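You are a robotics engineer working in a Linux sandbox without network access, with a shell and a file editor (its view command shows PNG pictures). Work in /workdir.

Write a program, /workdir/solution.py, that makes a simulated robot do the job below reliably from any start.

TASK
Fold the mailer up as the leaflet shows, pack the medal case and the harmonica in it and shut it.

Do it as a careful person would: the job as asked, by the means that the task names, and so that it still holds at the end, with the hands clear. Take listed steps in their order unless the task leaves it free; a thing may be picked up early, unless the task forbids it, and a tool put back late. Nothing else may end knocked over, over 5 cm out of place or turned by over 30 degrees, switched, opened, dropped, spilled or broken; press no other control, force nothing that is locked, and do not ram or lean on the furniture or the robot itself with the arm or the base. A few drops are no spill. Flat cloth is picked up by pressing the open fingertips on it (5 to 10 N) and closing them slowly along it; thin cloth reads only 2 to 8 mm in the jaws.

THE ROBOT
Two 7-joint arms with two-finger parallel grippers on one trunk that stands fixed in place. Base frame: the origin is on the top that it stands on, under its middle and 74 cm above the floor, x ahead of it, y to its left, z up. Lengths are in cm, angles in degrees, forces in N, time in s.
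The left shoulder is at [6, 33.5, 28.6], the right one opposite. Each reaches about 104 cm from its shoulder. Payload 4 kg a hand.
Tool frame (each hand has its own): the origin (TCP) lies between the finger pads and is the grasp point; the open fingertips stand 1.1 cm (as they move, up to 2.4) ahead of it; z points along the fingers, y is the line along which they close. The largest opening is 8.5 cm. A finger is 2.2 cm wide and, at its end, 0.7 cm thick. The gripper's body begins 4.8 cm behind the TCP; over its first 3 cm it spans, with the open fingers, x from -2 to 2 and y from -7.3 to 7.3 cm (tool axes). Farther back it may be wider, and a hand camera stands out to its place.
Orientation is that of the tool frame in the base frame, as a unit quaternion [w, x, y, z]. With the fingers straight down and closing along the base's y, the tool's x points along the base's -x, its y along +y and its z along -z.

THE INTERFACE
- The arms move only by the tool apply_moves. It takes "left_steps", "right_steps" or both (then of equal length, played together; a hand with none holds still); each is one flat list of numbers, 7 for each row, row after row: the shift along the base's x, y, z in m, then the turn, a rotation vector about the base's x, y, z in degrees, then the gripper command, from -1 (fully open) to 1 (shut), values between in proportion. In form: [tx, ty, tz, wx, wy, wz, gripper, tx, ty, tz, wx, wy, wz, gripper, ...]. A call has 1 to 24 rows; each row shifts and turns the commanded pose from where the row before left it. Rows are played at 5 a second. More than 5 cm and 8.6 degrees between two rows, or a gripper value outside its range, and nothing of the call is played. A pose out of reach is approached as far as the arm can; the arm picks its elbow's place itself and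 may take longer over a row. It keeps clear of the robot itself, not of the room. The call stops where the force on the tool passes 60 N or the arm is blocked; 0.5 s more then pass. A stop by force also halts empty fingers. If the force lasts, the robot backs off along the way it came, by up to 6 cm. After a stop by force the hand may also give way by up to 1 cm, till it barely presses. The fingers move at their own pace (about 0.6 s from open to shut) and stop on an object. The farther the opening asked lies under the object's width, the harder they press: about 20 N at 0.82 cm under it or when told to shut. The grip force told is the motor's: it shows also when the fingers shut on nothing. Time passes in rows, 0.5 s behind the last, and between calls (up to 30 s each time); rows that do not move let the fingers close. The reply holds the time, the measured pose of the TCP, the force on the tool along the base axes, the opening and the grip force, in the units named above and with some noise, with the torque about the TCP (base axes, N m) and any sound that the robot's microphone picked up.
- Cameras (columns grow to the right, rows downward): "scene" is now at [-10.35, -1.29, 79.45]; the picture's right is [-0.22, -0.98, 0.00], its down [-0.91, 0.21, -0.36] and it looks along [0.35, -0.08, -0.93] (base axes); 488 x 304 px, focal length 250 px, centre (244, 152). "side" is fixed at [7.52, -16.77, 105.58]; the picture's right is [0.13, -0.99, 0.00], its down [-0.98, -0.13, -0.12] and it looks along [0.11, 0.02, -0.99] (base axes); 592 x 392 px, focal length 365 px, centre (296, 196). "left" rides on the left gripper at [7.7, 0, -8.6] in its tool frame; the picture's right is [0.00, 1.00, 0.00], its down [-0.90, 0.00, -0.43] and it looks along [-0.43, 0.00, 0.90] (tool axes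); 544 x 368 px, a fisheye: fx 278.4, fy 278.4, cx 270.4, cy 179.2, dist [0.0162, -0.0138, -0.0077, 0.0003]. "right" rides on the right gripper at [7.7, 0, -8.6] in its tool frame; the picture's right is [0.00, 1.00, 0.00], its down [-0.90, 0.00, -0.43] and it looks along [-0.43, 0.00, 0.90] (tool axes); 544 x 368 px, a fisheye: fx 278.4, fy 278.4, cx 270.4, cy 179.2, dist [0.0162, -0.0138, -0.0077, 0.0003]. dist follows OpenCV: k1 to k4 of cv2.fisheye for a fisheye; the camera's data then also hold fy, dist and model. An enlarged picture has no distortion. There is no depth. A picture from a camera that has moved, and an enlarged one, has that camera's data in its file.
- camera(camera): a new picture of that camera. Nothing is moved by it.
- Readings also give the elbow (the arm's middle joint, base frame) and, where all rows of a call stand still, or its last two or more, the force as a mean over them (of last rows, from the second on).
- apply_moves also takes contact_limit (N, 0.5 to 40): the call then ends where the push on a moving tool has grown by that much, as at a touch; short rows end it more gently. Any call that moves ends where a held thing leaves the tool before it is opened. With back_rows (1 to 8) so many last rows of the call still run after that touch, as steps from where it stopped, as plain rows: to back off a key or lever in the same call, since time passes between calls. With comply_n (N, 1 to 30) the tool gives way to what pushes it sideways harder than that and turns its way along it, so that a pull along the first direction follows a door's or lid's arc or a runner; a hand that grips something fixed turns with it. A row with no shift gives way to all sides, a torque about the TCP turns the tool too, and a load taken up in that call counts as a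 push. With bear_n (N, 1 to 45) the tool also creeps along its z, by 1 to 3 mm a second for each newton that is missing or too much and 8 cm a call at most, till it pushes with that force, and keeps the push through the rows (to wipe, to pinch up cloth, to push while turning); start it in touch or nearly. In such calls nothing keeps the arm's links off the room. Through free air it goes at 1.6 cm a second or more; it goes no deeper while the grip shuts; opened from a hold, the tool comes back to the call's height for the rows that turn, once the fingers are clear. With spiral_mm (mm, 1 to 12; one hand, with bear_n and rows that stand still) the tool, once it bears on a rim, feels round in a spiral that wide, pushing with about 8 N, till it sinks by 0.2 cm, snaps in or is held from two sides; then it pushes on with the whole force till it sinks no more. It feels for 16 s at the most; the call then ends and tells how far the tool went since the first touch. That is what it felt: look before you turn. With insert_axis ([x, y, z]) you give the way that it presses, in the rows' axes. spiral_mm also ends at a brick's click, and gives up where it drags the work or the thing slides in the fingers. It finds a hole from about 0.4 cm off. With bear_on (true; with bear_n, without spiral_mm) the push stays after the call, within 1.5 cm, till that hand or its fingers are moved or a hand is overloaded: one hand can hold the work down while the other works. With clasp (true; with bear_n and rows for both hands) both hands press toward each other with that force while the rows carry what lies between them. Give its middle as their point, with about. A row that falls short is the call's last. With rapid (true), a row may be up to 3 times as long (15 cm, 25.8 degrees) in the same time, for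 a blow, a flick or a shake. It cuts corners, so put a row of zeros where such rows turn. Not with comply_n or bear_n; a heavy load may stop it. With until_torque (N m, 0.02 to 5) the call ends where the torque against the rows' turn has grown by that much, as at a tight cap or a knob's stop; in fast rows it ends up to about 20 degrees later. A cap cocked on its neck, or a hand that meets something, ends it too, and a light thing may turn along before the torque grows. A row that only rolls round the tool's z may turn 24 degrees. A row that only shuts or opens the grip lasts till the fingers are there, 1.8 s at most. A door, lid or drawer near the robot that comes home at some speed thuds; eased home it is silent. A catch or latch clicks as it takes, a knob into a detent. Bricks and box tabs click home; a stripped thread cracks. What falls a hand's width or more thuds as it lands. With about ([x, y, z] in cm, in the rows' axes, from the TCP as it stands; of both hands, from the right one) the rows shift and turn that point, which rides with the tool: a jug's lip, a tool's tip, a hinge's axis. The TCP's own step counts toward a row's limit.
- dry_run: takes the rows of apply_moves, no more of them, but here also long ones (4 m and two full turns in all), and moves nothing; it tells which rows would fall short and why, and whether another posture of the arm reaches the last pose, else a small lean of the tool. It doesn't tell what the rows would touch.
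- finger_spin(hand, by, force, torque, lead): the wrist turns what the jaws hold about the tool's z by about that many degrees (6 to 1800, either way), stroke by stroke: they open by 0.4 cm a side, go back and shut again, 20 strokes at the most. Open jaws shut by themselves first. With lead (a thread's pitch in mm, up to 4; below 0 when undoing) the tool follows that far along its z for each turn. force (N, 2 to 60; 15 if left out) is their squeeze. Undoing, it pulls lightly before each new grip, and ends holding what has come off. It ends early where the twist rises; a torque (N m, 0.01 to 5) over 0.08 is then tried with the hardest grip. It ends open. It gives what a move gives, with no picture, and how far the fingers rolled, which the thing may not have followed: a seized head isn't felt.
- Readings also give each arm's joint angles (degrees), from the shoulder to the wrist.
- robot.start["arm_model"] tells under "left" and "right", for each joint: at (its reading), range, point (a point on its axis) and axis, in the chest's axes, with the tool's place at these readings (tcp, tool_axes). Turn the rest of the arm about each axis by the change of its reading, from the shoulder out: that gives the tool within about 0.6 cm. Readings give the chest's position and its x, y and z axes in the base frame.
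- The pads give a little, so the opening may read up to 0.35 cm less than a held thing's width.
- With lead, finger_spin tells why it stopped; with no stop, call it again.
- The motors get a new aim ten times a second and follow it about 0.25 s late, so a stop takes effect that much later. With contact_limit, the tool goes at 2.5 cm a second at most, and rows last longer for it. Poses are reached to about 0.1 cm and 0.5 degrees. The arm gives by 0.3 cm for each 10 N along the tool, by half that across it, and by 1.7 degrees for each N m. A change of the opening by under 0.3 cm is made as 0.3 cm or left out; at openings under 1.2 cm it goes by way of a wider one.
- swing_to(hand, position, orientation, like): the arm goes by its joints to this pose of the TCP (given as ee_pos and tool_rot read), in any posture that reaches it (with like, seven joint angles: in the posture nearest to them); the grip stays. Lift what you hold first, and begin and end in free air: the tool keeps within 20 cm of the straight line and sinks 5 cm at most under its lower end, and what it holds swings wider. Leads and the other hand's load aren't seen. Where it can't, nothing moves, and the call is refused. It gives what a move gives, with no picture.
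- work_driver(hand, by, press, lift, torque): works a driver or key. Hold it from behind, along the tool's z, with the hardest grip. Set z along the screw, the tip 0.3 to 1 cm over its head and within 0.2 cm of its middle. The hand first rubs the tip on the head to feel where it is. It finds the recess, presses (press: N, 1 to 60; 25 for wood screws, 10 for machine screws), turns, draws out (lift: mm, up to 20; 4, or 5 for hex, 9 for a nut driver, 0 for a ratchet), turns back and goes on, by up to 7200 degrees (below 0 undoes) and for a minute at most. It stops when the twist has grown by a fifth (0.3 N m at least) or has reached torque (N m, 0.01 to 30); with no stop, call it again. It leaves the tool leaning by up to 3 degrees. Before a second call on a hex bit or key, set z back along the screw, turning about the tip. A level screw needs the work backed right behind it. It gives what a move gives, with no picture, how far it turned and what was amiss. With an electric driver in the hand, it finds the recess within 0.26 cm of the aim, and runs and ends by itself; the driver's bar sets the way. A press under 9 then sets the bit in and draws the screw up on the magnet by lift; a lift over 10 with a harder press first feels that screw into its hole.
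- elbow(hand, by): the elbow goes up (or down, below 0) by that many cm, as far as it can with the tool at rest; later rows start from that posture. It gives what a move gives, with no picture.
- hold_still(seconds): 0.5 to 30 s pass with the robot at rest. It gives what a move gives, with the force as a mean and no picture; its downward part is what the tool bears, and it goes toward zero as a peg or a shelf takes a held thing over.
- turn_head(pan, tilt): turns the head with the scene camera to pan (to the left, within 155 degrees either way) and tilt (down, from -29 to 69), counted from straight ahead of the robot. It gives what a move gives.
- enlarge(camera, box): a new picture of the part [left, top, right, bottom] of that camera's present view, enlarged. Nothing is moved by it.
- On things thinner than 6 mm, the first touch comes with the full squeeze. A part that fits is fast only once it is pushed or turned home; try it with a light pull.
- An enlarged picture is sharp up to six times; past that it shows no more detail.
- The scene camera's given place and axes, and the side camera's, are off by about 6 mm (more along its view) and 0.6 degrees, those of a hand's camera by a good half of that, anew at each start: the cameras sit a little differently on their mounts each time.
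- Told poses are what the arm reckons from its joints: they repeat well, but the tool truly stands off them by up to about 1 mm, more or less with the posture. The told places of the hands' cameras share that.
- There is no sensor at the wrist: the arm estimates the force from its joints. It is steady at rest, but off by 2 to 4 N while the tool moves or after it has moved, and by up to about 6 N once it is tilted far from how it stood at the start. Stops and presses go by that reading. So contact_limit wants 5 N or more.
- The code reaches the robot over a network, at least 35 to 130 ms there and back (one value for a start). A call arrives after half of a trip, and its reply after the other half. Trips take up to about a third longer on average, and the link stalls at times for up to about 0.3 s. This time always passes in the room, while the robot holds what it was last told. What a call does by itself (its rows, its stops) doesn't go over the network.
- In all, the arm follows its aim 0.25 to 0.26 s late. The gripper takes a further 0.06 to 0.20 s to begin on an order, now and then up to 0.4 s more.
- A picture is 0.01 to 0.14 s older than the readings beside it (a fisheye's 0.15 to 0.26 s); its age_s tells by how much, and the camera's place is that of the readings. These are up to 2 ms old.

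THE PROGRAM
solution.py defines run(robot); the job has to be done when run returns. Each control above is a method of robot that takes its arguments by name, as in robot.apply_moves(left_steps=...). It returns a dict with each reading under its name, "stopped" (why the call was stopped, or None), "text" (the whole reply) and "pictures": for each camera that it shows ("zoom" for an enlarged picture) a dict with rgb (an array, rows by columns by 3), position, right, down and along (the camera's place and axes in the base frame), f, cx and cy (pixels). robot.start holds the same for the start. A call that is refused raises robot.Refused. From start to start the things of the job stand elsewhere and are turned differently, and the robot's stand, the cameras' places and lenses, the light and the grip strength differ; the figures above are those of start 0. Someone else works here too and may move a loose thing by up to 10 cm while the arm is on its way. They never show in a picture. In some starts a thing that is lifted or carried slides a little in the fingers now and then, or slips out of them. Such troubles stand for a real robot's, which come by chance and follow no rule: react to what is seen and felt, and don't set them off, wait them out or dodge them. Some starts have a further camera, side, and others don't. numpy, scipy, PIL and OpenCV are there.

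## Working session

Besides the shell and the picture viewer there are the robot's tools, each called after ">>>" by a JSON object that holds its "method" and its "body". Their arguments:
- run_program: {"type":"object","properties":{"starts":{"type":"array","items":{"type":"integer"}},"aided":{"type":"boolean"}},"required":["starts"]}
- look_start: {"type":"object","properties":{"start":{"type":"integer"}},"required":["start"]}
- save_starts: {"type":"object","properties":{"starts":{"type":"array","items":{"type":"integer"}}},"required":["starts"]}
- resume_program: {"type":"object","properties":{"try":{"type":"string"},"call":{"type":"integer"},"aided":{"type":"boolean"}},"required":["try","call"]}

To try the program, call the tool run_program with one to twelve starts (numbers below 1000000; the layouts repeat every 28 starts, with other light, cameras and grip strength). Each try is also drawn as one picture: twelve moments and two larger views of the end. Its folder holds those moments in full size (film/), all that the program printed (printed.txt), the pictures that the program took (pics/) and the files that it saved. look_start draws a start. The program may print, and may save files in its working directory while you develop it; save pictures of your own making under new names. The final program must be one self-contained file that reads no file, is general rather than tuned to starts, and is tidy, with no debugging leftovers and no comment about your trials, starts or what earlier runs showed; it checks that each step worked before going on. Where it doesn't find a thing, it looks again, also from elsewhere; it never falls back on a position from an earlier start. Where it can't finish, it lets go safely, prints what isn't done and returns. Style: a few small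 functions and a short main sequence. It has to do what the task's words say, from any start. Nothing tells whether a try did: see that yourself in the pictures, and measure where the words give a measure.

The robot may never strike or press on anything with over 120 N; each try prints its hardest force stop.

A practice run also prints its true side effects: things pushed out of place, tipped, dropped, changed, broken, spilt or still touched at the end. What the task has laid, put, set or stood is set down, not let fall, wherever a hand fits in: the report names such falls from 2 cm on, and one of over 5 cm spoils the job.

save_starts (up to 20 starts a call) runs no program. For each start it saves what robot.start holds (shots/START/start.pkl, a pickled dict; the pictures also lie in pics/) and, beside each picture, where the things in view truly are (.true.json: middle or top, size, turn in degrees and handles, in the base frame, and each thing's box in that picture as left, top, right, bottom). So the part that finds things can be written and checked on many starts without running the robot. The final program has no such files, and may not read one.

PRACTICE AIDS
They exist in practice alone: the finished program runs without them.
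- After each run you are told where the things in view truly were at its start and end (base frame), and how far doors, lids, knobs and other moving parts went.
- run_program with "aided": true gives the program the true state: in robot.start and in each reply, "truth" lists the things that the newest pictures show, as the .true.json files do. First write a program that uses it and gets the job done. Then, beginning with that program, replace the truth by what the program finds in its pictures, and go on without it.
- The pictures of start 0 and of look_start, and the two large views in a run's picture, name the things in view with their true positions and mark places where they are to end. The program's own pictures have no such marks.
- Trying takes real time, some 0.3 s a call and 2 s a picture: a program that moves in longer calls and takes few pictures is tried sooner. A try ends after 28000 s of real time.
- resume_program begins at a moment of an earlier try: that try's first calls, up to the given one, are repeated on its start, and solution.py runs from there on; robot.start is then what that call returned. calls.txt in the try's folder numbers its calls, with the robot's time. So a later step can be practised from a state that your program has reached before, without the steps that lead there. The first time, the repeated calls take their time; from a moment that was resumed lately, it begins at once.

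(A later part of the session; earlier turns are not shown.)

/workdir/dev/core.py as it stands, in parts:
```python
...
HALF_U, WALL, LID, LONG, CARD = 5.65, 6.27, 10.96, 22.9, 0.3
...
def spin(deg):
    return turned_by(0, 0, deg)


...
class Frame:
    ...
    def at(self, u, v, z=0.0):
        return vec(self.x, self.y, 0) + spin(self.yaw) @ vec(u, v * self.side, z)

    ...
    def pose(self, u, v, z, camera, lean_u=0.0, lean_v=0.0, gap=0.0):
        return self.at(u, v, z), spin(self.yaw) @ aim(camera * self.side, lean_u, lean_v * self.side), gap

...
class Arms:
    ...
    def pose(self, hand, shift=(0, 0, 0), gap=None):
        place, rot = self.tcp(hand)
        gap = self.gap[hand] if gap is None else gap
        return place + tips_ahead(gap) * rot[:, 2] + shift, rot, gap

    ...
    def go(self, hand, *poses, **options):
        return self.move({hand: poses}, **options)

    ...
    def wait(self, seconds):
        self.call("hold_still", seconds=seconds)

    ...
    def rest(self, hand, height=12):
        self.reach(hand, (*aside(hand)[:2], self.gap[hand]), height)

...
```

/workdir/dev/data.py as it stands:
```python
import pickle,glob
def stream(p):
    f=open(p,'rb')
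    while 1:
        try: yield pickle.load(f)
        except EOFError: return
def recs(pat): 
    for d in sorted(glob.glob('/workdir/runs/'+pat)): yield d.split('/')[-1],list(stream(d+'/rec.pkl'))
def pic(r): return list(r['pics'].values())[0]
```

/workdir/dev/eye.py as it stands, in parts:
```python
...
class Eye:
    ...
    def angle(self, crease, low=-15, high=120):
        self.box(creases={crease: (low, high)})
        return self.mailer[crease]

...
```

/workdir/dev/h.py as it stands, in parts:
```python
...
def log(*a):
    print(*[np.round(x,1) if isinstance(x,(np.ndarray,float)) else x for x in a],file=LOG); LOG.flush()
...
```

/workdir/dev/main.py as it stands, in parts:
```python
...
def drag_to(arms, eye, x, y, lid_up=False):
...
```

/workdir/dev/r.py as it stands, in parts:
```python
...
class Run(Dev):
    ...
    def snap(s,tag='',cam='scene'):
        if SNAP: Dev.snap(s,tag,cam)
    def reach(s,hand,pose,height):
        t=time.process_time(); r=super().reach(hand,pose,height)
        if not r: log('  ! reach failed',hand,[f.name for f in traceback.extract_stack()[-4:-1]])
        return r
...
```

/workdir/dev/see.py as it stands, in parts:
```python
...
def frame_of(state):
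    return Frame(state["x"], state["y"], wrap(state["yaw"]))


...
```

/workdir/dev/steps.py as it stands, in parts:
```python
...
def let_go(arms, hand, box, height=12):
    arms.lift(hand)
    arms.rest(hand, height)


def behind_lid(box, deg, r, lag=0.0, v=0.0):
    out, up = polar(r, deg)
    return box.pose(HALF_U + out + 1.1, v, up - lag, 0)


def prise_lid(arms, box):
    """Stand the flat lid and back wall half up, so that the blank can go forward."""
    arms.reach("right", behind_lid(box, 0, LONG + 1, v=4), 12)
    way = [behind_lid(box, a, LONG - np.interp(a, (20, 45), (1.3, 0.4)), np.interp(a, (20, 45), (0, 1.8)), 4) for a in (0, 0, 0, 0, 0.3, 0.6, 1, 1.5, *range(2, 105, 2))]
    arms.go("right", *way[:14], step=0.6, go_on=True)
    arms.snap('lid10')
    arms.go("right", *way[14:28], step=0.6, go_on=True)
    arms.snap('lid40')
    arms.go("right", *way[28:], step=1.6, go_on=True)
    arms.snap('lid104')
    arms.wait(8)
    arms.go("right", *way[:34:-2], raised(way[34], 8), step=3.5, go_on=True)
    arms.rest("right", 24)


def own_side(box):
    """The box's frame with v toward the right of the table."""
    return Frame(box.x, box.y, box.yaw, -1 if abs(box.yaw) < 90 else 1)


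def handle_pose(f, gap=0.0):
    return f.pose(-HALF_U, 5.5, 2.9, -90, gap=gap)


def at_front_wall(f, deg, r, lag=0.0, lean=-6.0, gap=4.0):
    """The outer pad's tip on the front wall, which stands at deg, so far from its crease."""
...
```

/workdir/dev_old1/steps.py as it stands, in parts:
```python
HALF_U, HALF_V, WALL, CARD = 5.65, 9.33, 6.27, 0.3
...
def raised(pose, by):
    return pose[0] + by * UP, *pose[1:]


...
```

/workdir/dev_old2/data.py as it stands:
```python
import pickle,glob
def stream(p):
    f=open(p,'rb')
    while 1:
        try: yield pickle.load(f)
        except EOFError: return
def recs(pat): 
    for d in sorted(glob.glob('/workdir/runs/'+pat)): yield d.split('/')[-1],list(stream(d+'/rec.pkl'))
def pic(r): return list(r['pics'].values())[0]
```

>>> {"method": "run_program", "body": {"starts": [19,2], "aided": true}}

```text
start 19: the program ran to its end; ended at 1046 s after 445 calls; force stops 0; side effects: none; picture: runs/099_start19/film.png
truly, at the start (base frame, cm): mailer middle [20.2, -0.4, 0.2], turned 63.0 degrees; medal case middle [16.4, -39.7, 1.0], turned -122.0 degrees; mailer inside top [19.9, -0.2, 0.3], turned 63.0 degrees; harmonica middle [28.0, 41.8, 1.0], turned 156.0 degrees; mailer right front ear middle [33.2, 5.8, 0.2], turned to -0.0 degrees (shut 90.0, open 0.0); mailer right inner wall middle [29.1, 16.8, 0.2], turned to 0.0 degrees (shut 90.0, open 0.0); mailer right wall top middle [27.5, 13.8, 0.2], turned to 0.0 degrees (shut 90.0, open 0.0); mailer right outer wall middle [25.9, 10.7, 0.2], turned to -0.0 degrees (shut 90.0, open 0.0); mailer front wall middle [28.0, -4.4, 0.2], turned to 0.0 degrees (shut 90.0, open 0.0); mailer right back ear middle [17.8, 13.8, 0.2], turned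 to 0.0 degrees (shut 90.0, open 0.0); fan vane middle [-1.5, -78.7, 3.0], turned -90.0 degrees; fan vane middle [-1.5, -66.3, 3.0], turned 90.0 degrees; mailer back wall middle [12.4, 3.6, 0.2], turned to -0.0 degrees (shut 90.0, open 0.0); mailer right lid wing middle [9.5, 16.9, 0.2], turned to 0.0 degrees (shut 90.0, open 0.0)
truly, at the end (base frame, cm): mailer middle [21.7, -0.2, 0.2], turned -91.0 degrees; medal case middle [22.0, -0.2, 1.3], turned 0.0 degrees; mailer inside top [22.1, -0.2, 0.3], turned -91.0 degrees; harmonica middle [20.0, 0.2, 3.2], turned -89.0 degrees; fan vane middle [-1.5, -66.3, 3.0], turned 90.0 degrees; fan vane middle [-1.5, -78.7, 3.0], turned -90.0 degrees; fan vane middle [-8.5, -66.3, 3.0], turned 90.0 degrees; vane holder middle [-8.5, -72.5, 1.3], turned 90.0 degrees; fan vane middle [-8.5, -78.7, 3.0], turned -90.0 degrees; mailer left wall top middle [21.8, 8.9, 6.5], turned to 82.5 degrees (shut 90.0, open 0.0); fan vane middle [-15.5, -66.3, 3.0], turned 90.0 degrees; fan vane middle [-15.5, -78.7, 3.0], turned -90.0 degrees; mailer left outer wall middle [21.9, 9.2, 3.3], turned to 89.6 degrees (shut 90.0, open 0.0); mailer left back ear middle [24.9, 8.8, 3.1], turned to 89.5 degrees (shut 90.0, open 0.0); mailer left inner wall middle [21.8, 8.5, 3.4], turned to 96.8 degrees (shut 90.0, open 0.0); mailer left lid wing middle [21.9, 7.5, 4.0], turned to 103.3 degrees (shut 90.0, open 0.0)
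truly, parts that move: mailer right front ear turns from 90 (shut) to 0 (open) degrees: -0 at the start, -22.3 to 155.4 on the way, 89.5 at the end; mailer right inner wall turns from 90 (shut) to 0 (open) degrees: 0 at the start, 0 to 105.1 on the way, 89.1 at the end; mailer right wall top turns from 90 (shut) to 0 (open) degrees: 0 at the start, -2.1 to 97.7 on the way, 90.2 at the end; mailer right outer wall turns from 90 (shut) to 0 (open) degrees: -0 at the start, -0.3 to 90.5 on the way, 89.6 at the end; mailer front wall turns from 90 (shut) to 0 (open) degrees: 0 at the start, 0 to 146.1 on the way, 89.4 at the end; mailer right back ear turns from 90 (shut) to 0 (open) degrees: 0 at the start, -23.4 to 158.7 on the way, 89.5 at the end; mailer back wall turns from 90 (shut) to 0 (open) degrees: -0 at the start, -0 to 146.2 on the way, 91 at the end; mailer right lid wing turns from 90 (shut) to 0 (open) degrees: 0 at the start, -0.2 to 172 on the way, 102.4 at the end

start 2: the program ran to its end; ended at 656 s after 247 calls; force stops 7, the hardest at 92 N; side effects: kb box right inner is still touched; picture: runs/099_start2/film.png
truly, at the start (base frame, cm): mailer middle [10.0, -15.2, 0.2], turned -81.0 degrees; medal case middle [23.0, 13.0, 1.0], turned 61.0 degrees; mailer inside top [10.4, -15.1, 0.3], turned -81.0 degrees; harmonica middle [20.6, -46.7, 1.0], turned -51.0 degrees; dock leaflet middle [51.9, -35.0, 13.3], turned 90.0 degrees; mailer tuck flap middle [35.4, -11.2, 0.2], turned to -0.0 degrees (shut 90.0, open 0.0); mailer leaflet middle [47.4, 19.2, 13.3], turned -94.0 degrees; mailer lid middle [27.2, -12.5, 0.2], turned to -0.0 degrees (shut 90.0, open 0.0); desktop drive middle [74.0, -46.0, 8.4], turned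 180.0 degrees; mailer left lid wing middle [25.6, -2.1, 0.2], turned to 0.0 degrees (shut 90.0, open 0.0); desktop drive middle [74.0, -39.0, 8.4], turned 0.0 degrees; mailer right lid wing middle [28.9, -22.9, 0.2], turned to 0.0 degrees (shut 90.0, open 0.0); wiping dock middle [71.0, -13.0, 3.1], turned 90.0 degrees; laptop drive middle [71.0, 11.0, 6.0], turned 0.0 degrees; mailer right back ear middle [20.3, -25.2, 0.2], turned to 0.0 degrees (shut 90.0, open 0.0); mailer back wall middle [18.7, -13.8, 0.2], turned to -0.0 degrees (shut 90.0, open 0.0)
truly, at the end (base frame, cm): mailer middle [21.1, 2.8, 0.2], turned -71.0 degrees; medal case middle [18.4, 58.0, 1.0], turned 0.0 degrees; mailer inside top [21.5, 2.9, 0.3], turned -71.0 degrees; harmonica middle [20.6, -46.7, 1.0], turned -51.0 degrees; mailer right inner wall middle [27.5, -15.5, 0.2], turned to 0.1 degrees (shut 90.0, open 0.0); mailer right wall top middle [26.4, -12.3, 0.2], turned to -0.1 degrees (shut 90.0, open 0.0); mailer right outer wall middle [25.2, -9.0, 0.2], turned to 0.0 degrees (shut 90.0, open 0.0); mailer right front ear middle [19.1, -10.1, 3.1], turned to -6.1 degrees (shut 90.0, open 0.0); mailer right back ear middle [33.0, -5.2, 0.9], turned to 0.5 degrees (shut 90.0, open 0.0); mailer right lid wing middle [39.4, -2.0, 5.6], turned to 0.6 degrees (shut 90.0, open 0.0); mailer front wall middle [15.5, 0.8, 3.3], turned to 85.4 degrees (shut 90.0, open 0.0); mailer back wall middle [29.3, 5.7, 0.9], turned to 13.9 degrees (shut 90.0, open 0.0); mailer lid middle [35.9, 8.0, 5.5], turned to 30.8 degrees (shut 90.0, open 0.0); fan vane middle [31.5, 68.7, 3.0], turned 90.0 degrees; fan vane middle [31.5, 56.3, 3.0], turned -90.0 degrees; mailer tuck flap middle [41.4, 9.9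, 11.4], turned to 0.8 degrees (shut 90.0, open 0.0)
truly, parts that move: mailer tuck flap turns from 90 (shut) to 0 (open) degrees: -0 at the start, -0 to 9.1 on the way, 0.8 at the end; mailer lid turns from 90 (shut) to 0 (open) degrees: -0 at the start, -0 to 58.7 on the way, 30.8 at the end; mailer left lid wing turns from 90 (shut) to 0 (open) degrees: 0 at the start, 0 to 0.4 on the way, 0.3 at the end; mailer right lid wing turns from 90 (shut) to 0 (open) degrees: 0 at the start, 0 to 0.7 on the way, 0.6 at the end; mailer right back ear turns from 90 (shut) to 0 (open) degrees: 0 at the start, 0 to 0.6 on the way, 0.5 at the end; mailer back wall turns from 90 (shut) to 0 (open) degrees: -0 at the start, -1.3 to 59.7 on the way, 13.9 at the end; mailer right inner wall turns from 90 (shut) to 0 (open) degrees: 0 at the start, 0 to 1.1 on the way, 0.1 at the end; mailer right wall top turns from 90 (shut) to 0 (open) degrees: 0 at the start, -1 to 0 on the way, -0.1 at the end
```

```bash
cd /workdir && tail -n +14 runs/099_start19/log.txt | cut -c1-220; cat runs/099_start2/log.txt | cut -c1-220
```

```text
#115 t271 EYE raise_walls x1 (22.6,3.6,15.4) err(0.01,-0.07,0.4) front=86/87
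#128 t317 EYE raise_walls x1 (22.6,3.8,15.8) err(0.10,0.11,0.8) front=85/86 back=91/88
#133 t330 raise_walls BW=88 FW=86 LBE=-10 LFE=-9 D=12 RBE=-10 RFE=-9 RIW=1 RWT=-1 TF=1 box=(22.5,3.7,15.0,0)
#153 t388 EYE build_side x1 (22.6,3.6,15.8) err(0.09,0.03,0.8) front=84/86 back=88/88 right back ear=97/94
#166 t430 EYE build_side x1 (22.6,3.6,15.6) err(0.06,0.03,0.6) front=86/87 back=87/87 right front ear=96/92
#179 t466 EYE build_side x1 (22.5,3.7,15.9) err(0.13,0.04,0.9) front=86/87 back=87/87 right inner=25/26
#211 t=518 r[24.7, -4.9, 8.7] F[1, 1, 0] g0.0 j47,20,-19,129,28,29,106 sw8 e16,-23,68 heard: click, click
#215 t526 build_side FW=88 LWT=1 D=8 RBE=90 RFE=90 RIW=97 ROW=90 RWT=82 box=(22.4,3.7,15.0,0)
#232 t561 hold_wall RIW=98 RWT=83 box=(21.5,-3.0,-15.0,0) rF[3,-1,28]g0.9
#246 t609 EYE build_side x1 (21.7,-2.8,-14.0) err(0.20,0.06,1.0) front=86/88 back=88/90 left back ear=95/91
#259 t652 EYE build_side x1 (21.7,-2.8,-14.3) err(0.10,0.11,0.7) front=90/91 back=87/89 left front ear=97/94
#272 t688 EYE build_side x1 (21.7,-3.0,-14.4) err(0.16,0.14,0.6) front=89/91 back=87/89 left inner=23/20
#304 t=739 l[23.5, 5.8, 8.7] F[2, 1, 2] g0.0 j47,19,-21,131,30,28,101 sw8 e16,23,68 heard: click, click
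#308 t747 build_side BW=89 FW=91 LBE=90 LFE=90 LIW=97 LDW=-1 LOW=90 LWT=82 D=6 RIW=91 RWT=90 box=(21.6,-2.9,-15.0,0)
#319 t766 build_sides D=8 RWT=88 box=(21.5,-0.1,-1.0,0)
#319 t766 packing_grip 
#325 t776 SEES right True meda (28.3,-42.1,1) err(-0.06,-0.22,-0.0) z1.0 tilt0
#337 t796 SEES right True meda (21.8,-0.1,2) err(0.14,0.03,1.5) z8.4 tilt4
#339 t=800 r[21.9, 0.0, 1.2] F[1, 1, 3] g5.2 j54,39,-28,125,63,33,46 sw18 e22,-12,62 stopped in row 7 (right hand): touch's line, as far along as the tool got
#346 t813 SEES scene True meda (21.9,-0.0,0) err(0.15,-0.01,0.5) z1.3 tilt0
#347 t813 put_in meda=(21.7,0.0,1.3,0.0,0)
#347 t813 packing_grip 
#353 t826 SEES left True harm (27.7,42.0,155) err(-0.32,0.20,-1.0) z1.0 tilt0
#365 t848 SEES left True harm (19.7,0.5,90) err(-0.06,0.05,-0.5) z8.1 tilt1
#373 t863 EYE! put_in x1 (22.0,-0.0,-0.5) err(0.29,0.06,0.5) front=89/91 back=89/89
#374 t863 SEES scene True harm (20.1,0.4,90) err(0.15,0.02,0.5) z3.2 tilt0
#375 t863 put_in D=7 box=(21.7,-0.1,-1.0,0) meda=(22.0,0.0,1.3,0.0,0) harm=(19.9,0.4,3.2,-90.0,0)
#376 t863 EYE! hold_down x1 (22.0,-0.0,-0.5) err(0.29,0.06,0.5) front=89/91 back=89/89
#382 t878 EYE! hold_down x1 (22.0,0.1,-0.0) err(0.29,0.18,-0.0) front=89/91 back=89/89
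#386 t885 hold_wall RIW=92 RWT=89 box=(21.4,0.0,0.0,0) meda=(21.6,0.1,1.3,0.0,0) harm=(19.6,0.6,3.2,-90.0,0) rF[2,-5,30]g0.9
#387 t885 EYE! close_box x1 (21.7,0.1,-0.0) err(0.28,0.15,-0.0) front=89/91 back=90/89 lid=8/7
#396 t916 fold_wing FW=90 LDW=172 D=10 RIW=89 RWT=92 box=(21.3,0.1,0.0,0) meda=(21.6,0.2,1.3,0.0,0) harm=(19.5,0.6,3.2,-90.0,0) lF[-5,-3,0]g0.6
#411 t955 fold_wing BW=90 D=8 RDW=172 RWT=90 box=(21.6,0.1,0.0,0) meda=(22.0,0.0,1.3,1.0,0) harm=(20.0,0.4,3.2,-88.0,0) rF[2,-4,4]g0.6
#427 t999 shut_lid BW=91 FW=89 LDW=103 D=66 RDW=102 TF=104 box=(21.7,-0.2,-1.0,0) meda=(22.0,-0.2,1.3,0.0,0) harm=(20.0,0.2,3.2,-89.0,0)
Trouble: the mailer is not seen ['run', 'do_job', 'g', 'close_box', 'box', 'box', 'tries']
#3 t19 clear_arms box=(10.0,-15.2,9.0,0) meda=(23.0,13.0,1.0,61.0,0) harm=(20.6,-46.7,1.0,-51.0,0)
#18 t48 FIND meda (22.9,12.7,61) err(-0.05,-0.32,-0.0) z1.0 tilt0
#18 t48 FIND harm (20.8,-47.2,128) err(0.20,-0.49,-0.5) z1.0 tilt0
room 39.0 stands 369
#24 t67 SEES left True meda (22.7,12.7,62) err(-0.26,-0.32,0.5) z1.0 tilt0
#38 t88 SEES left True meda (18.0,58.2,0) err(-0.40,0.25,0.0) z1.0 tilt0
#42 t94 packing_grip meda=(18.4,58.0,1.0,0.0,0)
#42 t94 packing_grip 
#50 t=114 l[8.3, -7.5, 0.1] F[3, -9, 22] g8.8 j110,44,34,117,-46,32,47 sw-22 e-3,5,59 left hand OOR: row 9 (row 9: the arm would meet the robot's body; short by 0.7 cm and 0.0 degrees)
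#58 t126 drag_to box=(5.9,-8.8,10.0,0)
CAL err(0.12,-0.12,-0.1) {'scene': [0.14, -0.14, 0.69, 0.47], 'left': [-0.04, -0.47, -0.05, 0.03], 'right': [-0.16, -0.11, 0.18, -0.27]}
#112 t264 EYE stand_lid_up x1 (5.7,-9.0,9.4) err(0.12,-0.15,0.4) back=1/-1
#126 t313 EYE stand_lid_up x1 (5.7,-8.8,9.5) err(0.17,0.08,0.5) back=53/30
#132 t328 stand_lid_up BW=30 LBE=1 LFE=1 LIW=1 LWT=-1 D=32 TF=1 box=(5.5,-8.9,9.0,0)
#171 t406 drag_to BW=18 LIW=0 LWT=0 D=35 RBE=1 box=(24.1,0.7,16.0,0)
#177 t420 EYE! hold_down x1 (24.0,0.4,15.5) err(-0.08,-0.28,-0.5)
#188 t455 EYE bring_by_front_wall x1 (23.9,0.3,15.3) err(-0.16,-0.20,0.3) front=89/89
#195 t472 EYE! bring_by_front_wall x1 (22.2,3.3,15.7) err(-0.16,-0.22,-0.3) front=47/47
#196 t472 bring_by_front_wall BW=16 FW=47 D=30 box=(22.4,3.5,16.0,0)
#197 t472 EYE! hold_down x1 (22.2,3.3,15.7) err(-0.16,-0.22,-0.3) front=47/47
#212 t526 EYE! raise_walls x1 (22.4,3.4,15.1) err(-0.21,-0.24,0.1) front=86/86
#213 t526 EYE! raise_walls x1 (22.4,3.4,15.1) err(-0.21,-0.20,0.1) front=86/86
#216 t=540 l[51.3, 11.1, 15.5] F[0, 0, 8] g0.0 j27,32,2,87,-2,60,-39 sw-1 e26,23,64 stopped in row 17 (left hand): the force on the tool passed its limit at 92 N (the readings are from after the stop); th
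  ! reach failed left ['g', 'raise_walls', 'crease_back_wall']
#217 t=542 l[51.2, 11.0, 15.5] F[-4, 2, 8] g0.0 j27,32,2,88,-2,59,-39 sw-1 e26,23,64 stopped in row 4 (left hand): the force on the tool passed its limit at 82 N (the readings are from after the stop); the
#224 t571 EYE raise_walls x1 (22.4,3.4,15.4) err(-0.07,-0.24,0.4) front=86/86 back=23/12
#228 t=584 l[50.8, 11.1, 15.4] F[-2, 1, 5] g0.0 j35,32,14,87,-9,61,-33 sw-7 e25,20,64 stopped in row 17 (left hand): the force on the tool passed its limit at 87 N (the readings are from after the stop); th
  ! reach failed left ['g', 'raise_walls', 'crease_back_wall']
#229 t=586 l[50.7, 11.0, 15.4] F[-2, 0, 7] g0.0 j35,32,14,88,-9,61,-33 sw-7 e25,21,64 stopped in row 4 (left hand): the force on the tool passed its limit at 74 N (the readings are from after the stop); the
#231 t=599 l[43.7, 8.5, 14.1] F[-1, 0, -2] g0.0 j42,26,13,101,-8,51,-40 sw-6 e20,21,66 stopped in row 7 (left hand): the force on the tool passed its limit at 62 N (the readings are from after the stop); the
#235 t608 EYE! raise_walls x1 (22.3,3.4,15.6) err(-0.18,-0.21,0.6) front=86/86 back=33/14
#239 t=624 l[48.8, 10.8, 15.4] F[-2, 1, 6] g0.0 j37,30,14,91,-9,59,-35 sw-7 e24,21,65 stopped in row 16 (left hand): the force on the tool passed its limit at 81 N (the readings are from after the stop); th
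  ! reach failed left ['g', 'raise_walls', 'crease_back_wall']
#240 t=626 l[48.7, 10.6, 15.4] F[-3, 0, 6] g0.0 j36,30,14,92,-9,58,-35 sw-7 e23,21,65 stopped in row 4 (left hand): the force on the tool passed its limit at 82 N (the readings are from after the stop); the
#247 t656 EYE raise_walls x1 (21.0,2.6,19.7) err(-0.09,-0.16,0.7) front=86/85 back=34/14
Trouble: the back wall does not stay up ['run', 'do_job', 'g', 'raise_walls', 'tries']
```

```bash
cd /workdir
python - <<'EOF'
exec(open('/workdir/dev/vt.py').read())
for n,paths,cur,st_,k,who in stream('/workdir/runs/099_start2/paths.pkl'):
    if 88<=n<112: print(n,who[-3:],list(paths),np.round(list(paths.values())[0][-1][0],1))
EOF
```

```text
88 ['reach', 'reach', 'go'] ['right'] [ 14. -68.  22.]
92 ['reach', 'reach', 'go'] ['left'] [24.  38.   9.1]
94 ['reach', 'reach', 'go'] ['left'] [2.8 9.8 0.9]
96 ['hold', 'press', 'go'] ['left'] [2.8 9.8 0.9]
98 ['reach', 'reach', 'go'] ['right'] [ 24.  -38.   25.4]
100 ['reach', 'reach', 'go'] ['right'] [35.5  0.3  0. ]
101 ['stand_lid_up', 'prise_lid', 'go'] ['right'] [32.8 -0.2  4.5]
102 ['stand_lid_up', 'prise_lid', 'go'] ['right'] [28.8 -0.9 12.9]
104 ['stand_lid_up', 'prise_lid', 'go'] ['right'] [ 6.6 -4.8 20. ]
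107 ['stand_lid_up', 'prise_lid', 'go'] ['right'] [25.  -1.6 24.4]
108 ['reach', 'reach', 'go'] ['right'] [ 24.  -38.   24.4]
110 ['reach', 'reach', 'go'] ['right'] [ 14. -68.  22.]
```

```bash
cd /workdir && cat > dev/x.py <<'EOF'

SNAP=True; RESUME=('099_start2',97)
def do_job(arms,eye):
    box=frame_of(eye.mailer); log(eye.mailer); arms.snap('start')
    arms.reach("right", behind_lid(box, 0, LONG + 1, v=4), 12); arms.last=['right']
    def say(t): q=spin(-box.yaw)@(arms.pose('right')[0]-box.at(0,0)); arms.snap(f'{t} {np.round(q,2)} F{np.round(spin(-box.yaw)@arms.now["right_wrist_force"])}')
    say('at')
    for bite in(0,.4,.8,1.3):
        arms.go('right',behind_lid(box,0,LONG-bite,v=4),step=.4,go_on=True); say(f'b{bite}')
    for a in(.6,1.5,4,8,14,20):
        arms.go('right',behind_lid(box,a,LONG-1.3,v=4),step=.3 if a<2 else .6,go_on=True); say(f'a{a}')
EOF
dev/mk model see eye items steps lid main r x
```

```text
(no output)
```

>>> {"method": "resume_program", "body": {"try": "099_start2", "call": 97, "aided": true}}

```text
start 2: the program ran to its end; ended at 236 s after 25 calls; force stops 0; side effects: kb box flap is still touched; kb box left inner is still touched; picture: runs/100_start2/film.png
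truly, at the start (base frame, cm): mailer middle [10.0, -15.2, 0.2], turned -81.0 degrees; medal case middle [23.0, 13.0, 1.0], turned 61.0 degrees; mailer inside top [10.4, -15.1, 0.3], turned -81.0 degrees; harmonica middle [20.6, -46.7, 1.0], turned -51.0 degrees; dock leaflet middle [51.9, -35.0, 13.3], turned 90.0 degrees; mailer tuck flap middle [35.4, -11.2, 0.2], turned to -0.0 degrees (shut 90.0, open 0.0); mailer leaflet middle [47.4, 19.2, 13.3], turned -94.0 degrees; mailer lid middle [27.2, -12.5, 0.2], turned to -0.0 degrees (shut 90.0, open 0.0); desktop drive middle [74.0, -46.0, 8.4], turned 180.0 degrees; mailer left lid wing middle [25.6, -2.1, 0.2], turned to 0.0 degrees (shut 90.0, open 0.0); desktop drive middle [74.0, -39.0, 8.4], turned 0.0 degrees; mailer right lid wing middle [28.9, -22.9, 0.2], turned to 0.0 degrees (shut 90.0, open 0.0); wiping dock middle [71.0, -13.0, 3.1], turned 90.0 degrees; laptop drive middle [71.0, 11.0, 6.0], turned 0.0 degrees; mailer right back ear middle [20.3, -25.2, 0.2], turned to 0.0 degrees (shut 90.0, open 0.0); mailer back wall middle [18.7, -13.8, 0.2], turned to -0.0 degrees (shut 90.0, open 0.0)
truly, at the end (base frame, cm): mailer middle [5.5, -8.9, 0.4], turned -81.0 degrees; medal case middle [18.4, 58.0, 1.0], turned 0.0 degrees; mailer inside top [5.9, -8.8, 0.5], turned -81.0 degrees; harmonica middle [20.6, -46.7, 1.0], turned -51.0 degrees; mailer left inner wall middle [2.5, 10.3, 0.1], turned to 1.3 degrees (shut 90.0, open 0.0); mailer left wall top middle [3.0, 6.9, 0.1], turned to -1.2 degrees (shut 90.0, open 0.0); mailer left outer wall middle [3.6, 3.5, 0.2], turned to 1.5 degrees (shut 90.0, open 0.0); mailer tuck flap middle [29.7, -4.9, 6.3], turned to 9.6 degrees (shut 90.0, open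 0.0); mailer left back ear middle [12.3, 3.8, 0.4], turned to 1.3 degrees (shut 90.0, open 0.0); mailer left front ear middle [-4.8, 1.2, 0.2], turned to 1.4 degrees (shut 90.0, open 0.0); mailer lid middle [22.3, -6.2, 2.9], turned to 17.3 degrees (shut 90.0, open 0.0); mailer left lid wing middle [20.7, 4.2, 2.6], turned to 0.4 degrees (shut 90.0, open 0.0); mailer right lid wing middle [24.0, -16.6, 3.2], turned to 0.3 degrees (shut 90.0, open 0.0); mailer back wall middle [14.2, -7.5, 0.6], turned to 4.3 degrees (shut 90.0, open 0.0); mailer front wall middle [-3.2, -10.2, 0.4], turned to 0.2 degrees (shut 90.0, open 0.0); mailer leaflet middle [48.5, 19.3, 13.3], turned -91.0 degrees
truly, parts that move: mailer tuck flap turns from 90 (shut) to 0 (open) degrees: -0 at the start, -0 to 9.6 on the way, 9.6 at the end; mailer lid turns from 90 (shut) to 0 (open) degrees: -0 at the start, -0 to 17.3 on the way, 17.3 at the end; mailer left lid wing turns from 90 (shut) to 0 (open) degrees: 0 at the start, 0 to 0.4 on the way, 0.4 at the end; mailer right lid wing turns from 90 (shut) to 0 (open) degrees: 0 at the start, 0 to 0.3 on the way, 0.3 at the end; mailer right back ear turns from 90 (shut) to 0 (open) degrees: 0 at the start, 0 to 0.6 on the way, 0.5 at the end; mailer back wall turns from 90 (shut) to 0 (open) degrees: -0 at the start, -0 to 4.3 on the way, 4.3 at the end; mailer right inner wall turns from 90 (shut) to 0 (open) degrees: 0 at the start, 0 to 0 on the way, -0 at the end; mailer right wall top turns from 90 (shut) to 0 (open) degrees: 0 at the start, -0.1 to 0 on the way, -0.1 at the end
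```

```bash
cd /workdir && dev/lg | cut -c1-200
```

```text
{'x': 6.01595070327417, 'y': -8.918718647771325, 'yaw': np.float64(9.851999999999999), 'size': 1.0}
#98 t214 start LIW=1 LWT=-1 box=(5.9,-8.8,10.0,0) meda=(18.4,58.0,1.0,0.0,0) harm=(20.6,-46.7,1.0,-51.0,0)
#102 t223 at [3.056e+01 4.020e+00 2.000e-02] F[-0. -3.  3.]  rF[0,-3,3]g0.0
#104 t225 b0 [2.965e+01 4.180e+00 2.000e-02] F[ 0. -2.  0.] 
#106 t226 b0.4 [29.63  4.12  0.04] F[ 6. -2. -0.]  rF[7,-1,0]g0.0
#108 t227 b0.8 [29.51  3.95  0.13] F[11. -5. -1.] box=(5.8,-8.8,9.0,0) rF[12,-3,-1]g0.0
#110 t228 b1.3 [29.3   3.74  0.11] F[15. -7. -1.] box=(5.6,-8.9,9.0,0) rF[16,-5,-1]g0.0
#112 t229 a0.6 [29.28  3.72  0.37] F[15. -7. -1.] D=1 box=(5.5,-8.9,9.0,0) rF[16,-5,-1]g0.0
#114 t230 a1.5 [29.24  3.72  0.72] F[15. -8. -1.] D=2 TF=1 rF[16,-6,-1]g0.0
#116 t232 a4 [29.19  3.73  1.67] F[14. -9.  0.] BW=1 D=4 rF[16,-6,0]g0.0
#118 t233 a8 [28.98  3.74  3.16] F[14. -6. -0.] BW=2 D=7 TF=3 rF[15,-4,0]g0.0
#120 t234 a14 [28.48  3.89  5.47] F[13. -6.  2.] BW=3 LBE=1 LFE=1 LOW=1 D=12 TF=8 box=(5.5,-8.9,9.0,1) rF[14,-3,2]g0.0
#122 t236 a20 [27.67  3.94  7.62] F[11. -3.  3.] BW=4 LOW=2 D=17 TF=10 rF[12,-1,3]g0.0
DONE 235.8 cpu 1.9
```

```bash
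cd /workdir && python - <<'EOF'
p='dev/steps.py'; s=open(p).read()
i=s.index('def prise_lid'); j=s.index('def own_side')
s=s[:i]+'''def prise_lid(arms, box):
    """Feel for the flat lid's edge and drag it up; then catch it from below, and stand lid and back wall half up."""
    arms.reach("right", behind_lid(box, 0, LONG + 0.8, v=4), 12)
    arms.go("right", behind_lid(box, 0, LONG - 1, v=4), step=0.1, contact_limit=6)
    edge = (arms.pose("right")[0] - box.at(HALF_U + 1.1, 0)) @ spin(box.yaw)[:, 0]
    arms.snap(f'edge {edge-LONG:.2f}')
    way = [behind_lid(box, a, edge - np.interp(a, (8, 30), (0.4, 0.75)), v=4) for a in (0, 0, 0, 0, 0.3, 0.6, 1, 1.5, *range(2, 31, 2))]
    arms.go("right", *way[:14], step=0.6)
    arms.snap('lid12')
    arms.go("right", *way[14:], step=0.6, go_on=True)
    arms.snap('lid30')
    arms.go("right", *[behind_lid(box, a, edge + 0.8, v=4) for a in (30, 20, 10, 0)], step=1.6, go_on=True)
    arms.snap('lid0')
    way = [behind_lid(box, a, edge - 0.45, 1.8, 4) for a in (4.6, 4.6, *range(6, 107, 4))]
    arms.go("right", *way[:10], step=1, go_on=True)
    arms.snap('lid34')
    arms.go("right", *way[10:], step=1.6, go_on=True)
    arms.snap('lid106')
    arms.wait(8)
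    arms.go("right", *way[:12:-1], raised(way[13], 8), step=3.5, go_on=True)
    arms.snap('lid')
    arms.rest("right", 24)


'''+s[j:]
open(p,'w').write(s)
EOF
cat > dev/x.py <<'EOF'

SNAP=True; RESUME=('099_start2',97)
def do_job(arms,eye):
    box=frame_of(eye.mailer)
    prise_lid(arms,box); eye.mailer.update(back=50, lid=9); eye.angle("back", 0, 80); let_go(arms, "left", box, 16)
    arms.snap('free')
    drag_to(arms, eye, 25, 1, lid_up=True)
EOF
dev/mk model see eye items steps lid main r x
```

```text
(no output)
```

>>> {"method": "resume_program", "body": {"try": "099_start2", "call": 97, "aided": true}}

```text
start 2: the program ran to its end; ended at 366 s after 67 calls; force stops 0; side effects: none; picture: runs/101_start2/film.png
truly, at the start (base frame, cm): mailer middle [10.0, -15.2, 0.2], turned -81.0 degrees; medal case middle [23.0, 13.0, 1.0], turned 61.0 degrees; mailer inside top [10.4, -15.1, 0.3], turned -81.0 degrees; harmonica middle [20.6, -46.7, 1.0], turned -51.0 degrees; dock leaflet middle [51.9, -35.0, 13.3], turned 90.0 degrees; mailer tuck flap middle [35.4, -11.2, 0.2], turned to -0.0 degrees (shut 90.0, open 0.0); mailer leaflet middle [47.4, 19.2, 13.3], turned -94.0 degrees; mailer lid middle [27.2, -12.5, 0.2], turned to -0.0 degrees (shut 90.0, open 0.0); desktop drive middle [74.0, -46.0, 8.4], turned 180.0 degrees; mailer left lid wing middle [25.6, -2.1, 0.2], turned to 0.0 degrees (shut 90.0, open 0.0); desktop drive middle [74.0, -39.0, 8.4], turned 0.0 degrees; mailer right lid wing middle [28.9, -22.9, 0.2], turned to 0.0 degrees (shut 90.0, open 0.0); wiping dock middle [71.0, -13.0, 3.1], turned 90.0 degrees; laptop drive middle [71.0, 11.0, 6.0], turned 0.0 degrees; mailer right back ear middle [20.3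, -25.2, 0.2], turned to 0.0 degrees (shut 90.0, open 0.0); mailer back wall middle [18.7, -13.8, 0.2], turned to -0.0 degrees (shut 90.0, open 0.0)
truly, at the end (base frame, cm): mailer middle [24.0, 1.0, 0.2], turned -73.0 degrees; medal case middle [18.4, 58.0, 1.0], turned 0.0 degrees; mailer inside top [24.4, 1.1, 0.3], turned -73.0 degrees; harmonica middle [20.6, -46.7, 1.0], turned -51.0 degrees; fan vane middle [31.5, 68.7, 3.0], turned 90.0 degrees; fan vane middle [31.5, 56.3, 3.0], turned -90.0 degrees; fan vane middle [38.5, 68.7, 3.0], turned 90.0 degrees; vane holder middle [38.5, 62.5, 1.3], turned -90.0 degrees; fan vane middle [38.5, 56.3, 3.0], turned -90.0 degrees; fan vane middle [45.5, 68.7, 3.0], turned 90.0 degrees; pyramid base middle [36.0, 90.0, 1.1], turned -90.0 degrees; fan vane middle [45.5, 56.3, 3.0], turned -90.0 degrees
truly, parts that move: mailer tuck flap turns from 90 (shut) to 0 (open) degrees: -0 at the start, -0 to 6.6 on the way, 1.4 at the end; mailer lid turns from 90 (shut) to 0 (open) degrees: -0 at the start, -0 to 54.2 on the way, 32.4 at the end; mailer left lid wing turns from 90 (shut) to 0 (open) degrees: 0 at the start, 0 to 0.4 on the way, 0.4 at the end; mailer right lid wing turns from 90 (shut) to 0 (open) degrees: 0 at the start, 0 to 0.3 on the way, 0.3 at the end; mailer right back ear turns from 90 (shut) to 0 (open) degrees: 0 at the start, 0 to 0.6 on the way, 0.6 at the end; mailer back wall turns from 90 (shut) to 0 (open) degrees: -0 at the start, -1.5 to 66.3 on the way, 19.6 at the end; mailer left inner wall turns from 90 (shut) to 0 (open) degrees: 1 at the start, 0.2 to 1.6 on the way, 0.2 at the end; mailer left wall top turns from 90 (shut) to 0 (open) degrees: -0.8 at the start, -1.2 to -0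 on the way, -0.3 at the end
```

```bash
cd /workdir && dev/lg | cut -c1-200
```

```text
#101 t=226 r[34.5, 0.1, 0.1] F[2, -2, -1] g0.0 j33,44,-25,108,32,34,-69 sw18 e31,-18,59 stopped in row 14 (right hand): touch's line, as far along as the tool got
#102 t226 edge -0.02 LIW=1 LWT=-1 box=(5.9,-8.8,10.0,0) meda=(18.4,58.0,1.0,0.0,0) harm=(20.6,-46.7,1.0,-51.0,0)
#104 t231 lid12 BW=6 D=7 TF=2 box=(5.8,-8.8,9.0,0) rF[7,-1,-1]g0.0
#106 t235 lid30 BW=11 D=24 TF=7 rF[6,-1,2]g0.0
#108 t238 lid0 BW=-2 LIW=2 LOW=-1 LWT=0 D=4 TF=0 rF[0,-1,3]g0.0
#110 t242 lid34 BW=8 LIW=1 LOW=0 LWT=-1 D=29 TF=6 box=(5.7,-8.9,9.0,0) rF[6,-1,1]g0.0
#112 t247 lid106 BW=66 D=54 TF=5
#115 t260 lid BW=34 D=29 TF=2
#119 t267 EYE do_job x1 (5.8,-8.8,9.6) err(0.12,0.05,0.6) back=52/34
#125 t282 free TF=1
#164 t362 drag_to BW=20 LBE=1 LIW=0 LWT=0 D=32 RBE=1 box=(24.0,1.0,17.0,0)
DONE 362.0 cpu 21.1
```

```bash
cd /workdir && cat > dev/x.py <<'EOF'

SNAP=True; RESUME=('099_start2',97)
def do_job(arms,eye):
    box=frame_of(eye.mailer)
    arms.reach("right", behind_lid(box, 0, LONG + 0.8, v=4), 12)
    arms.go("right", behind_lid(box, 0, LONG - 1, v=4), step=0.1, contact_limit=6)
    edge = (arms.pose("right")[0] - box.at(HALF_U + 1.1, 0)) @ spin(box.yaw)[:, 0]
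    arms.snap(f'edge {edge-LONG:.2f}')
    P=lambda a: behind_lid(box, a, edge - 0.33, np.interp(a,(50,80),(0,1.8)), v=4)
    arms.go("right", *map(P,(0, 0, 0, 0, 0.3, 0.6, 1, 1.5,2,4,6)), step=0.6); arms.snap('a6')
    for a0 in range(6,100,10):
        arms.go("right",*map(P,range(a0+2,a0+11,2)),step=.8,go_on=True); arms.snap(f'a{a0+10} {arms.now["right_wrist_force"]}')
EOF
dev/mk model see eye items steps lid main r x
```

```text
(no output)
```

>>> {"method": "resume_program", "body": {"try": "099_start2", "call": 97, "aided": true}}

```text
start 2: the program ran to its end; ended at 248 s after 27 calls; force stops 0; side effects: kb box left inner is still touched; picture: runs/102_start2/film.png
truly, at the start (base frame, cm): mailer middle [10.0, -15.2, 0.2], turned -81.0 degrees; medal case middle [23.0, 13.0, 1.0], turned 61.0 degrees; mailer inside top [10.4, -15.1, 0.3], turned -81.0 degrees; harmonica middle [20.6, -46.7, 1.0], turned -51.0 degrees; dock leaflet middle [51.9, -35.0, 13.3], turned 90.0 degrees; mailer tuck flap middle [35.4, -11.2, 0.2], turned to -0.0 degrees (shut 90.0, open 0.0); mailer leaflet middle [47.4, 19.2, 13.3], turned -94.0 degrees; mailer lid middle [27.2, -12.5, 0.2], turned to -0.0 degrees (shut 90.0, open 0.0); desktop drive middle [74.0, -46.0, 8.4], turned 180.0 degrees; mailer left lid wing middle [25.6, -2.1, 0.2], turned to 0.0 degrees (shut 90.0, open 0.0); desktop drive middle [74.0, -39.0, 8.4], turned 0.0 degrees; mailer right lid wing middle [28.9, -22.9, 0.2], turned to 0.0 degrees (shut 90.0, open 0.0); wiping dock middle [71.0, -13.0, 3.1], turned 90.0 degrees; laptop drive middle [71.0, 11.0, 6.0], turned 0.0 degrees; mailer right back ear middle [20.3, -25.2, 0.2], turned to 0.0 degrees (shut 90.0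, open 0.0); mailer back wall middle [18.7, -13.8, 0.2], turned to -0.0 degrees (shut 90.0, open 0.0)
truly, at the end (base frame, cm): mailer middle [5.9, -8.8, 0.2], turned -80.0 degrees; medal case middle [18.4, 58.0, 1.0], turned 0.0 degrees; mailer inside top [6.3, -8.8, 0.3], turned -80.0 degrees; harmonica middle [20.6, -46.7, 1.0], turned -51.0 degrees; mailer left inner wall middle [2.6, 10.3, 0.1], turned to 1.4 degrees (shut 90.0, open 0.0); mailer left wall top middle [3.2, 6.9, 0.1], turned to -0.6 degrees (shut 90.0, open 0.0); mailer left outer wall middle [3.8, 3.5, 0.2], turned to -0.9 degrees (shut 90.0, open 0.0); mailer left back ear middle [12.5, 4.0, 0.3], turned to 0.4 degrees (shut 90.0, open 0.0); mailer left front ear middle [-4.6, 1.1, 0.3], turned to 0.4 degrees (shut 90.0, open 0.0); mailer left lid wing middle [21.4, 4.5, 0.3], turned to 0.2 degrees (shut 90.0, open 0.0); mailer back wall middle [14.6, -7.4, 0.2], turned to -0.0 degrees (shut 90.0, open 0.0); mailer front wall middle [-2.8, -10.3, 0.2], turned to 0.1 degrees (shut 90.0, open 0.0); mailer lid middle [23.1, -5.9, 0.3], turned to 0.7 degrees (shut 90.0, open 0.0); mailer right outer wall middle [8.0, -21.1, 0.2], turned to 0.3 degrees (shut 90.0, open 0.0); mailer right back ear middle [16.3, -18.7, 0.2], turned to 0.4 degrees (shut 90.0, open 0.0); mailer right front ear middle [-0.7, -21.6, 0.2], turned to 0.3 degrees (shut 90.0, open 0.0)
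truly, parts that move: mailer tuck flap turns from 90 (shut) to 0 (open) degrees: -0 at the start, -0 to 5.5 on the way, 0 at the end; mailer lid turns from 90 (shut) to 0 (open) degrees: -0 at the start, -0 to 14.7 on the way, 0.7 at the end; mailer left lid wing turns from 90 (shut) to 0 (open) degrees: 0 at the start, 0 to 0.4 on the way, 0.2 at the end; mailer right lid wing turns from 90 (shut) to 0 (open) degrees: 0 at the start, 0 to 0.3 on the way, 0.3 at the end; mailer right back ear turns from 90 (shut) to 0 (open) degrees: 0 at the start, 0 to 0.5 on the way, 0.4 at the end; mailer back wall turns from 90 (shut) to 0 (open) degrees: -0 at the start, -0 to 13.3 on the way, -0 at the end; mailer left inner wall turns from 90 (shut) to 0 (open) degrees: 1 at the start, 1 to 1.5 on the way, 1.4 at the end; mailer left wall top turns from 90 (shut) to 0 (open) degrees: -0.8 at the start, -1 to -0.6 on the way, -0.6 at the end
```

```bash
cd /workdir && dev/lg | cut -c1-200
```

```text
#101 t=226 r[34.5, 0.1, 0.2] F[1, -2, -1] g0.0 j32,44,-26,108,32,34,-68 sw18 e31,-18,59 stopped in row 14 (right hand): touch's line, as far along as the tool got
#102 t226 edge -0.03 LIW=1 LWT=-1 box=(5.9,-8.8,10.0,0) meda=(18.4,58.0,1.0,0.0,0) harm=(20.6,-46.7,1.0,-51.0,0)
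#104 t230 a6 BW=3 D=3 rF[6,-1,-2]g0.0
#106 t231 a16 [5.8, -1.4, 0.0] BW=8 D=9 TF=3 rF[6,-1,0]g0.0
#108 t233 a26 [5.3, -0.6, -1.4] BW=13 D=15 TF=6 rF[5,-1,-1]g0.0
#110 t236 a36 [0.8, -0.8, 0.2] BW=0 LIW=2 LOW=-1 D=1 TF=0
#112 t237 a46 [0.9, -0.1, -0.1] 
#114 t239 a56 [1.1, -1.1, 0.1] 
#116 t241 a66 [1.4, -1.6, -0.1] LIW=1
#118 t242 a76 [1.8, -1.2, -0.8] 
#120 t244 a86 [1.2, -1.1, 0.0] 
#122 t246 a96 [1.3, -0.5, 0.5] 
#124 t247 a106 [0.4, -0.9, -0.6] 
DONE 247.4 cpu 1.8
```

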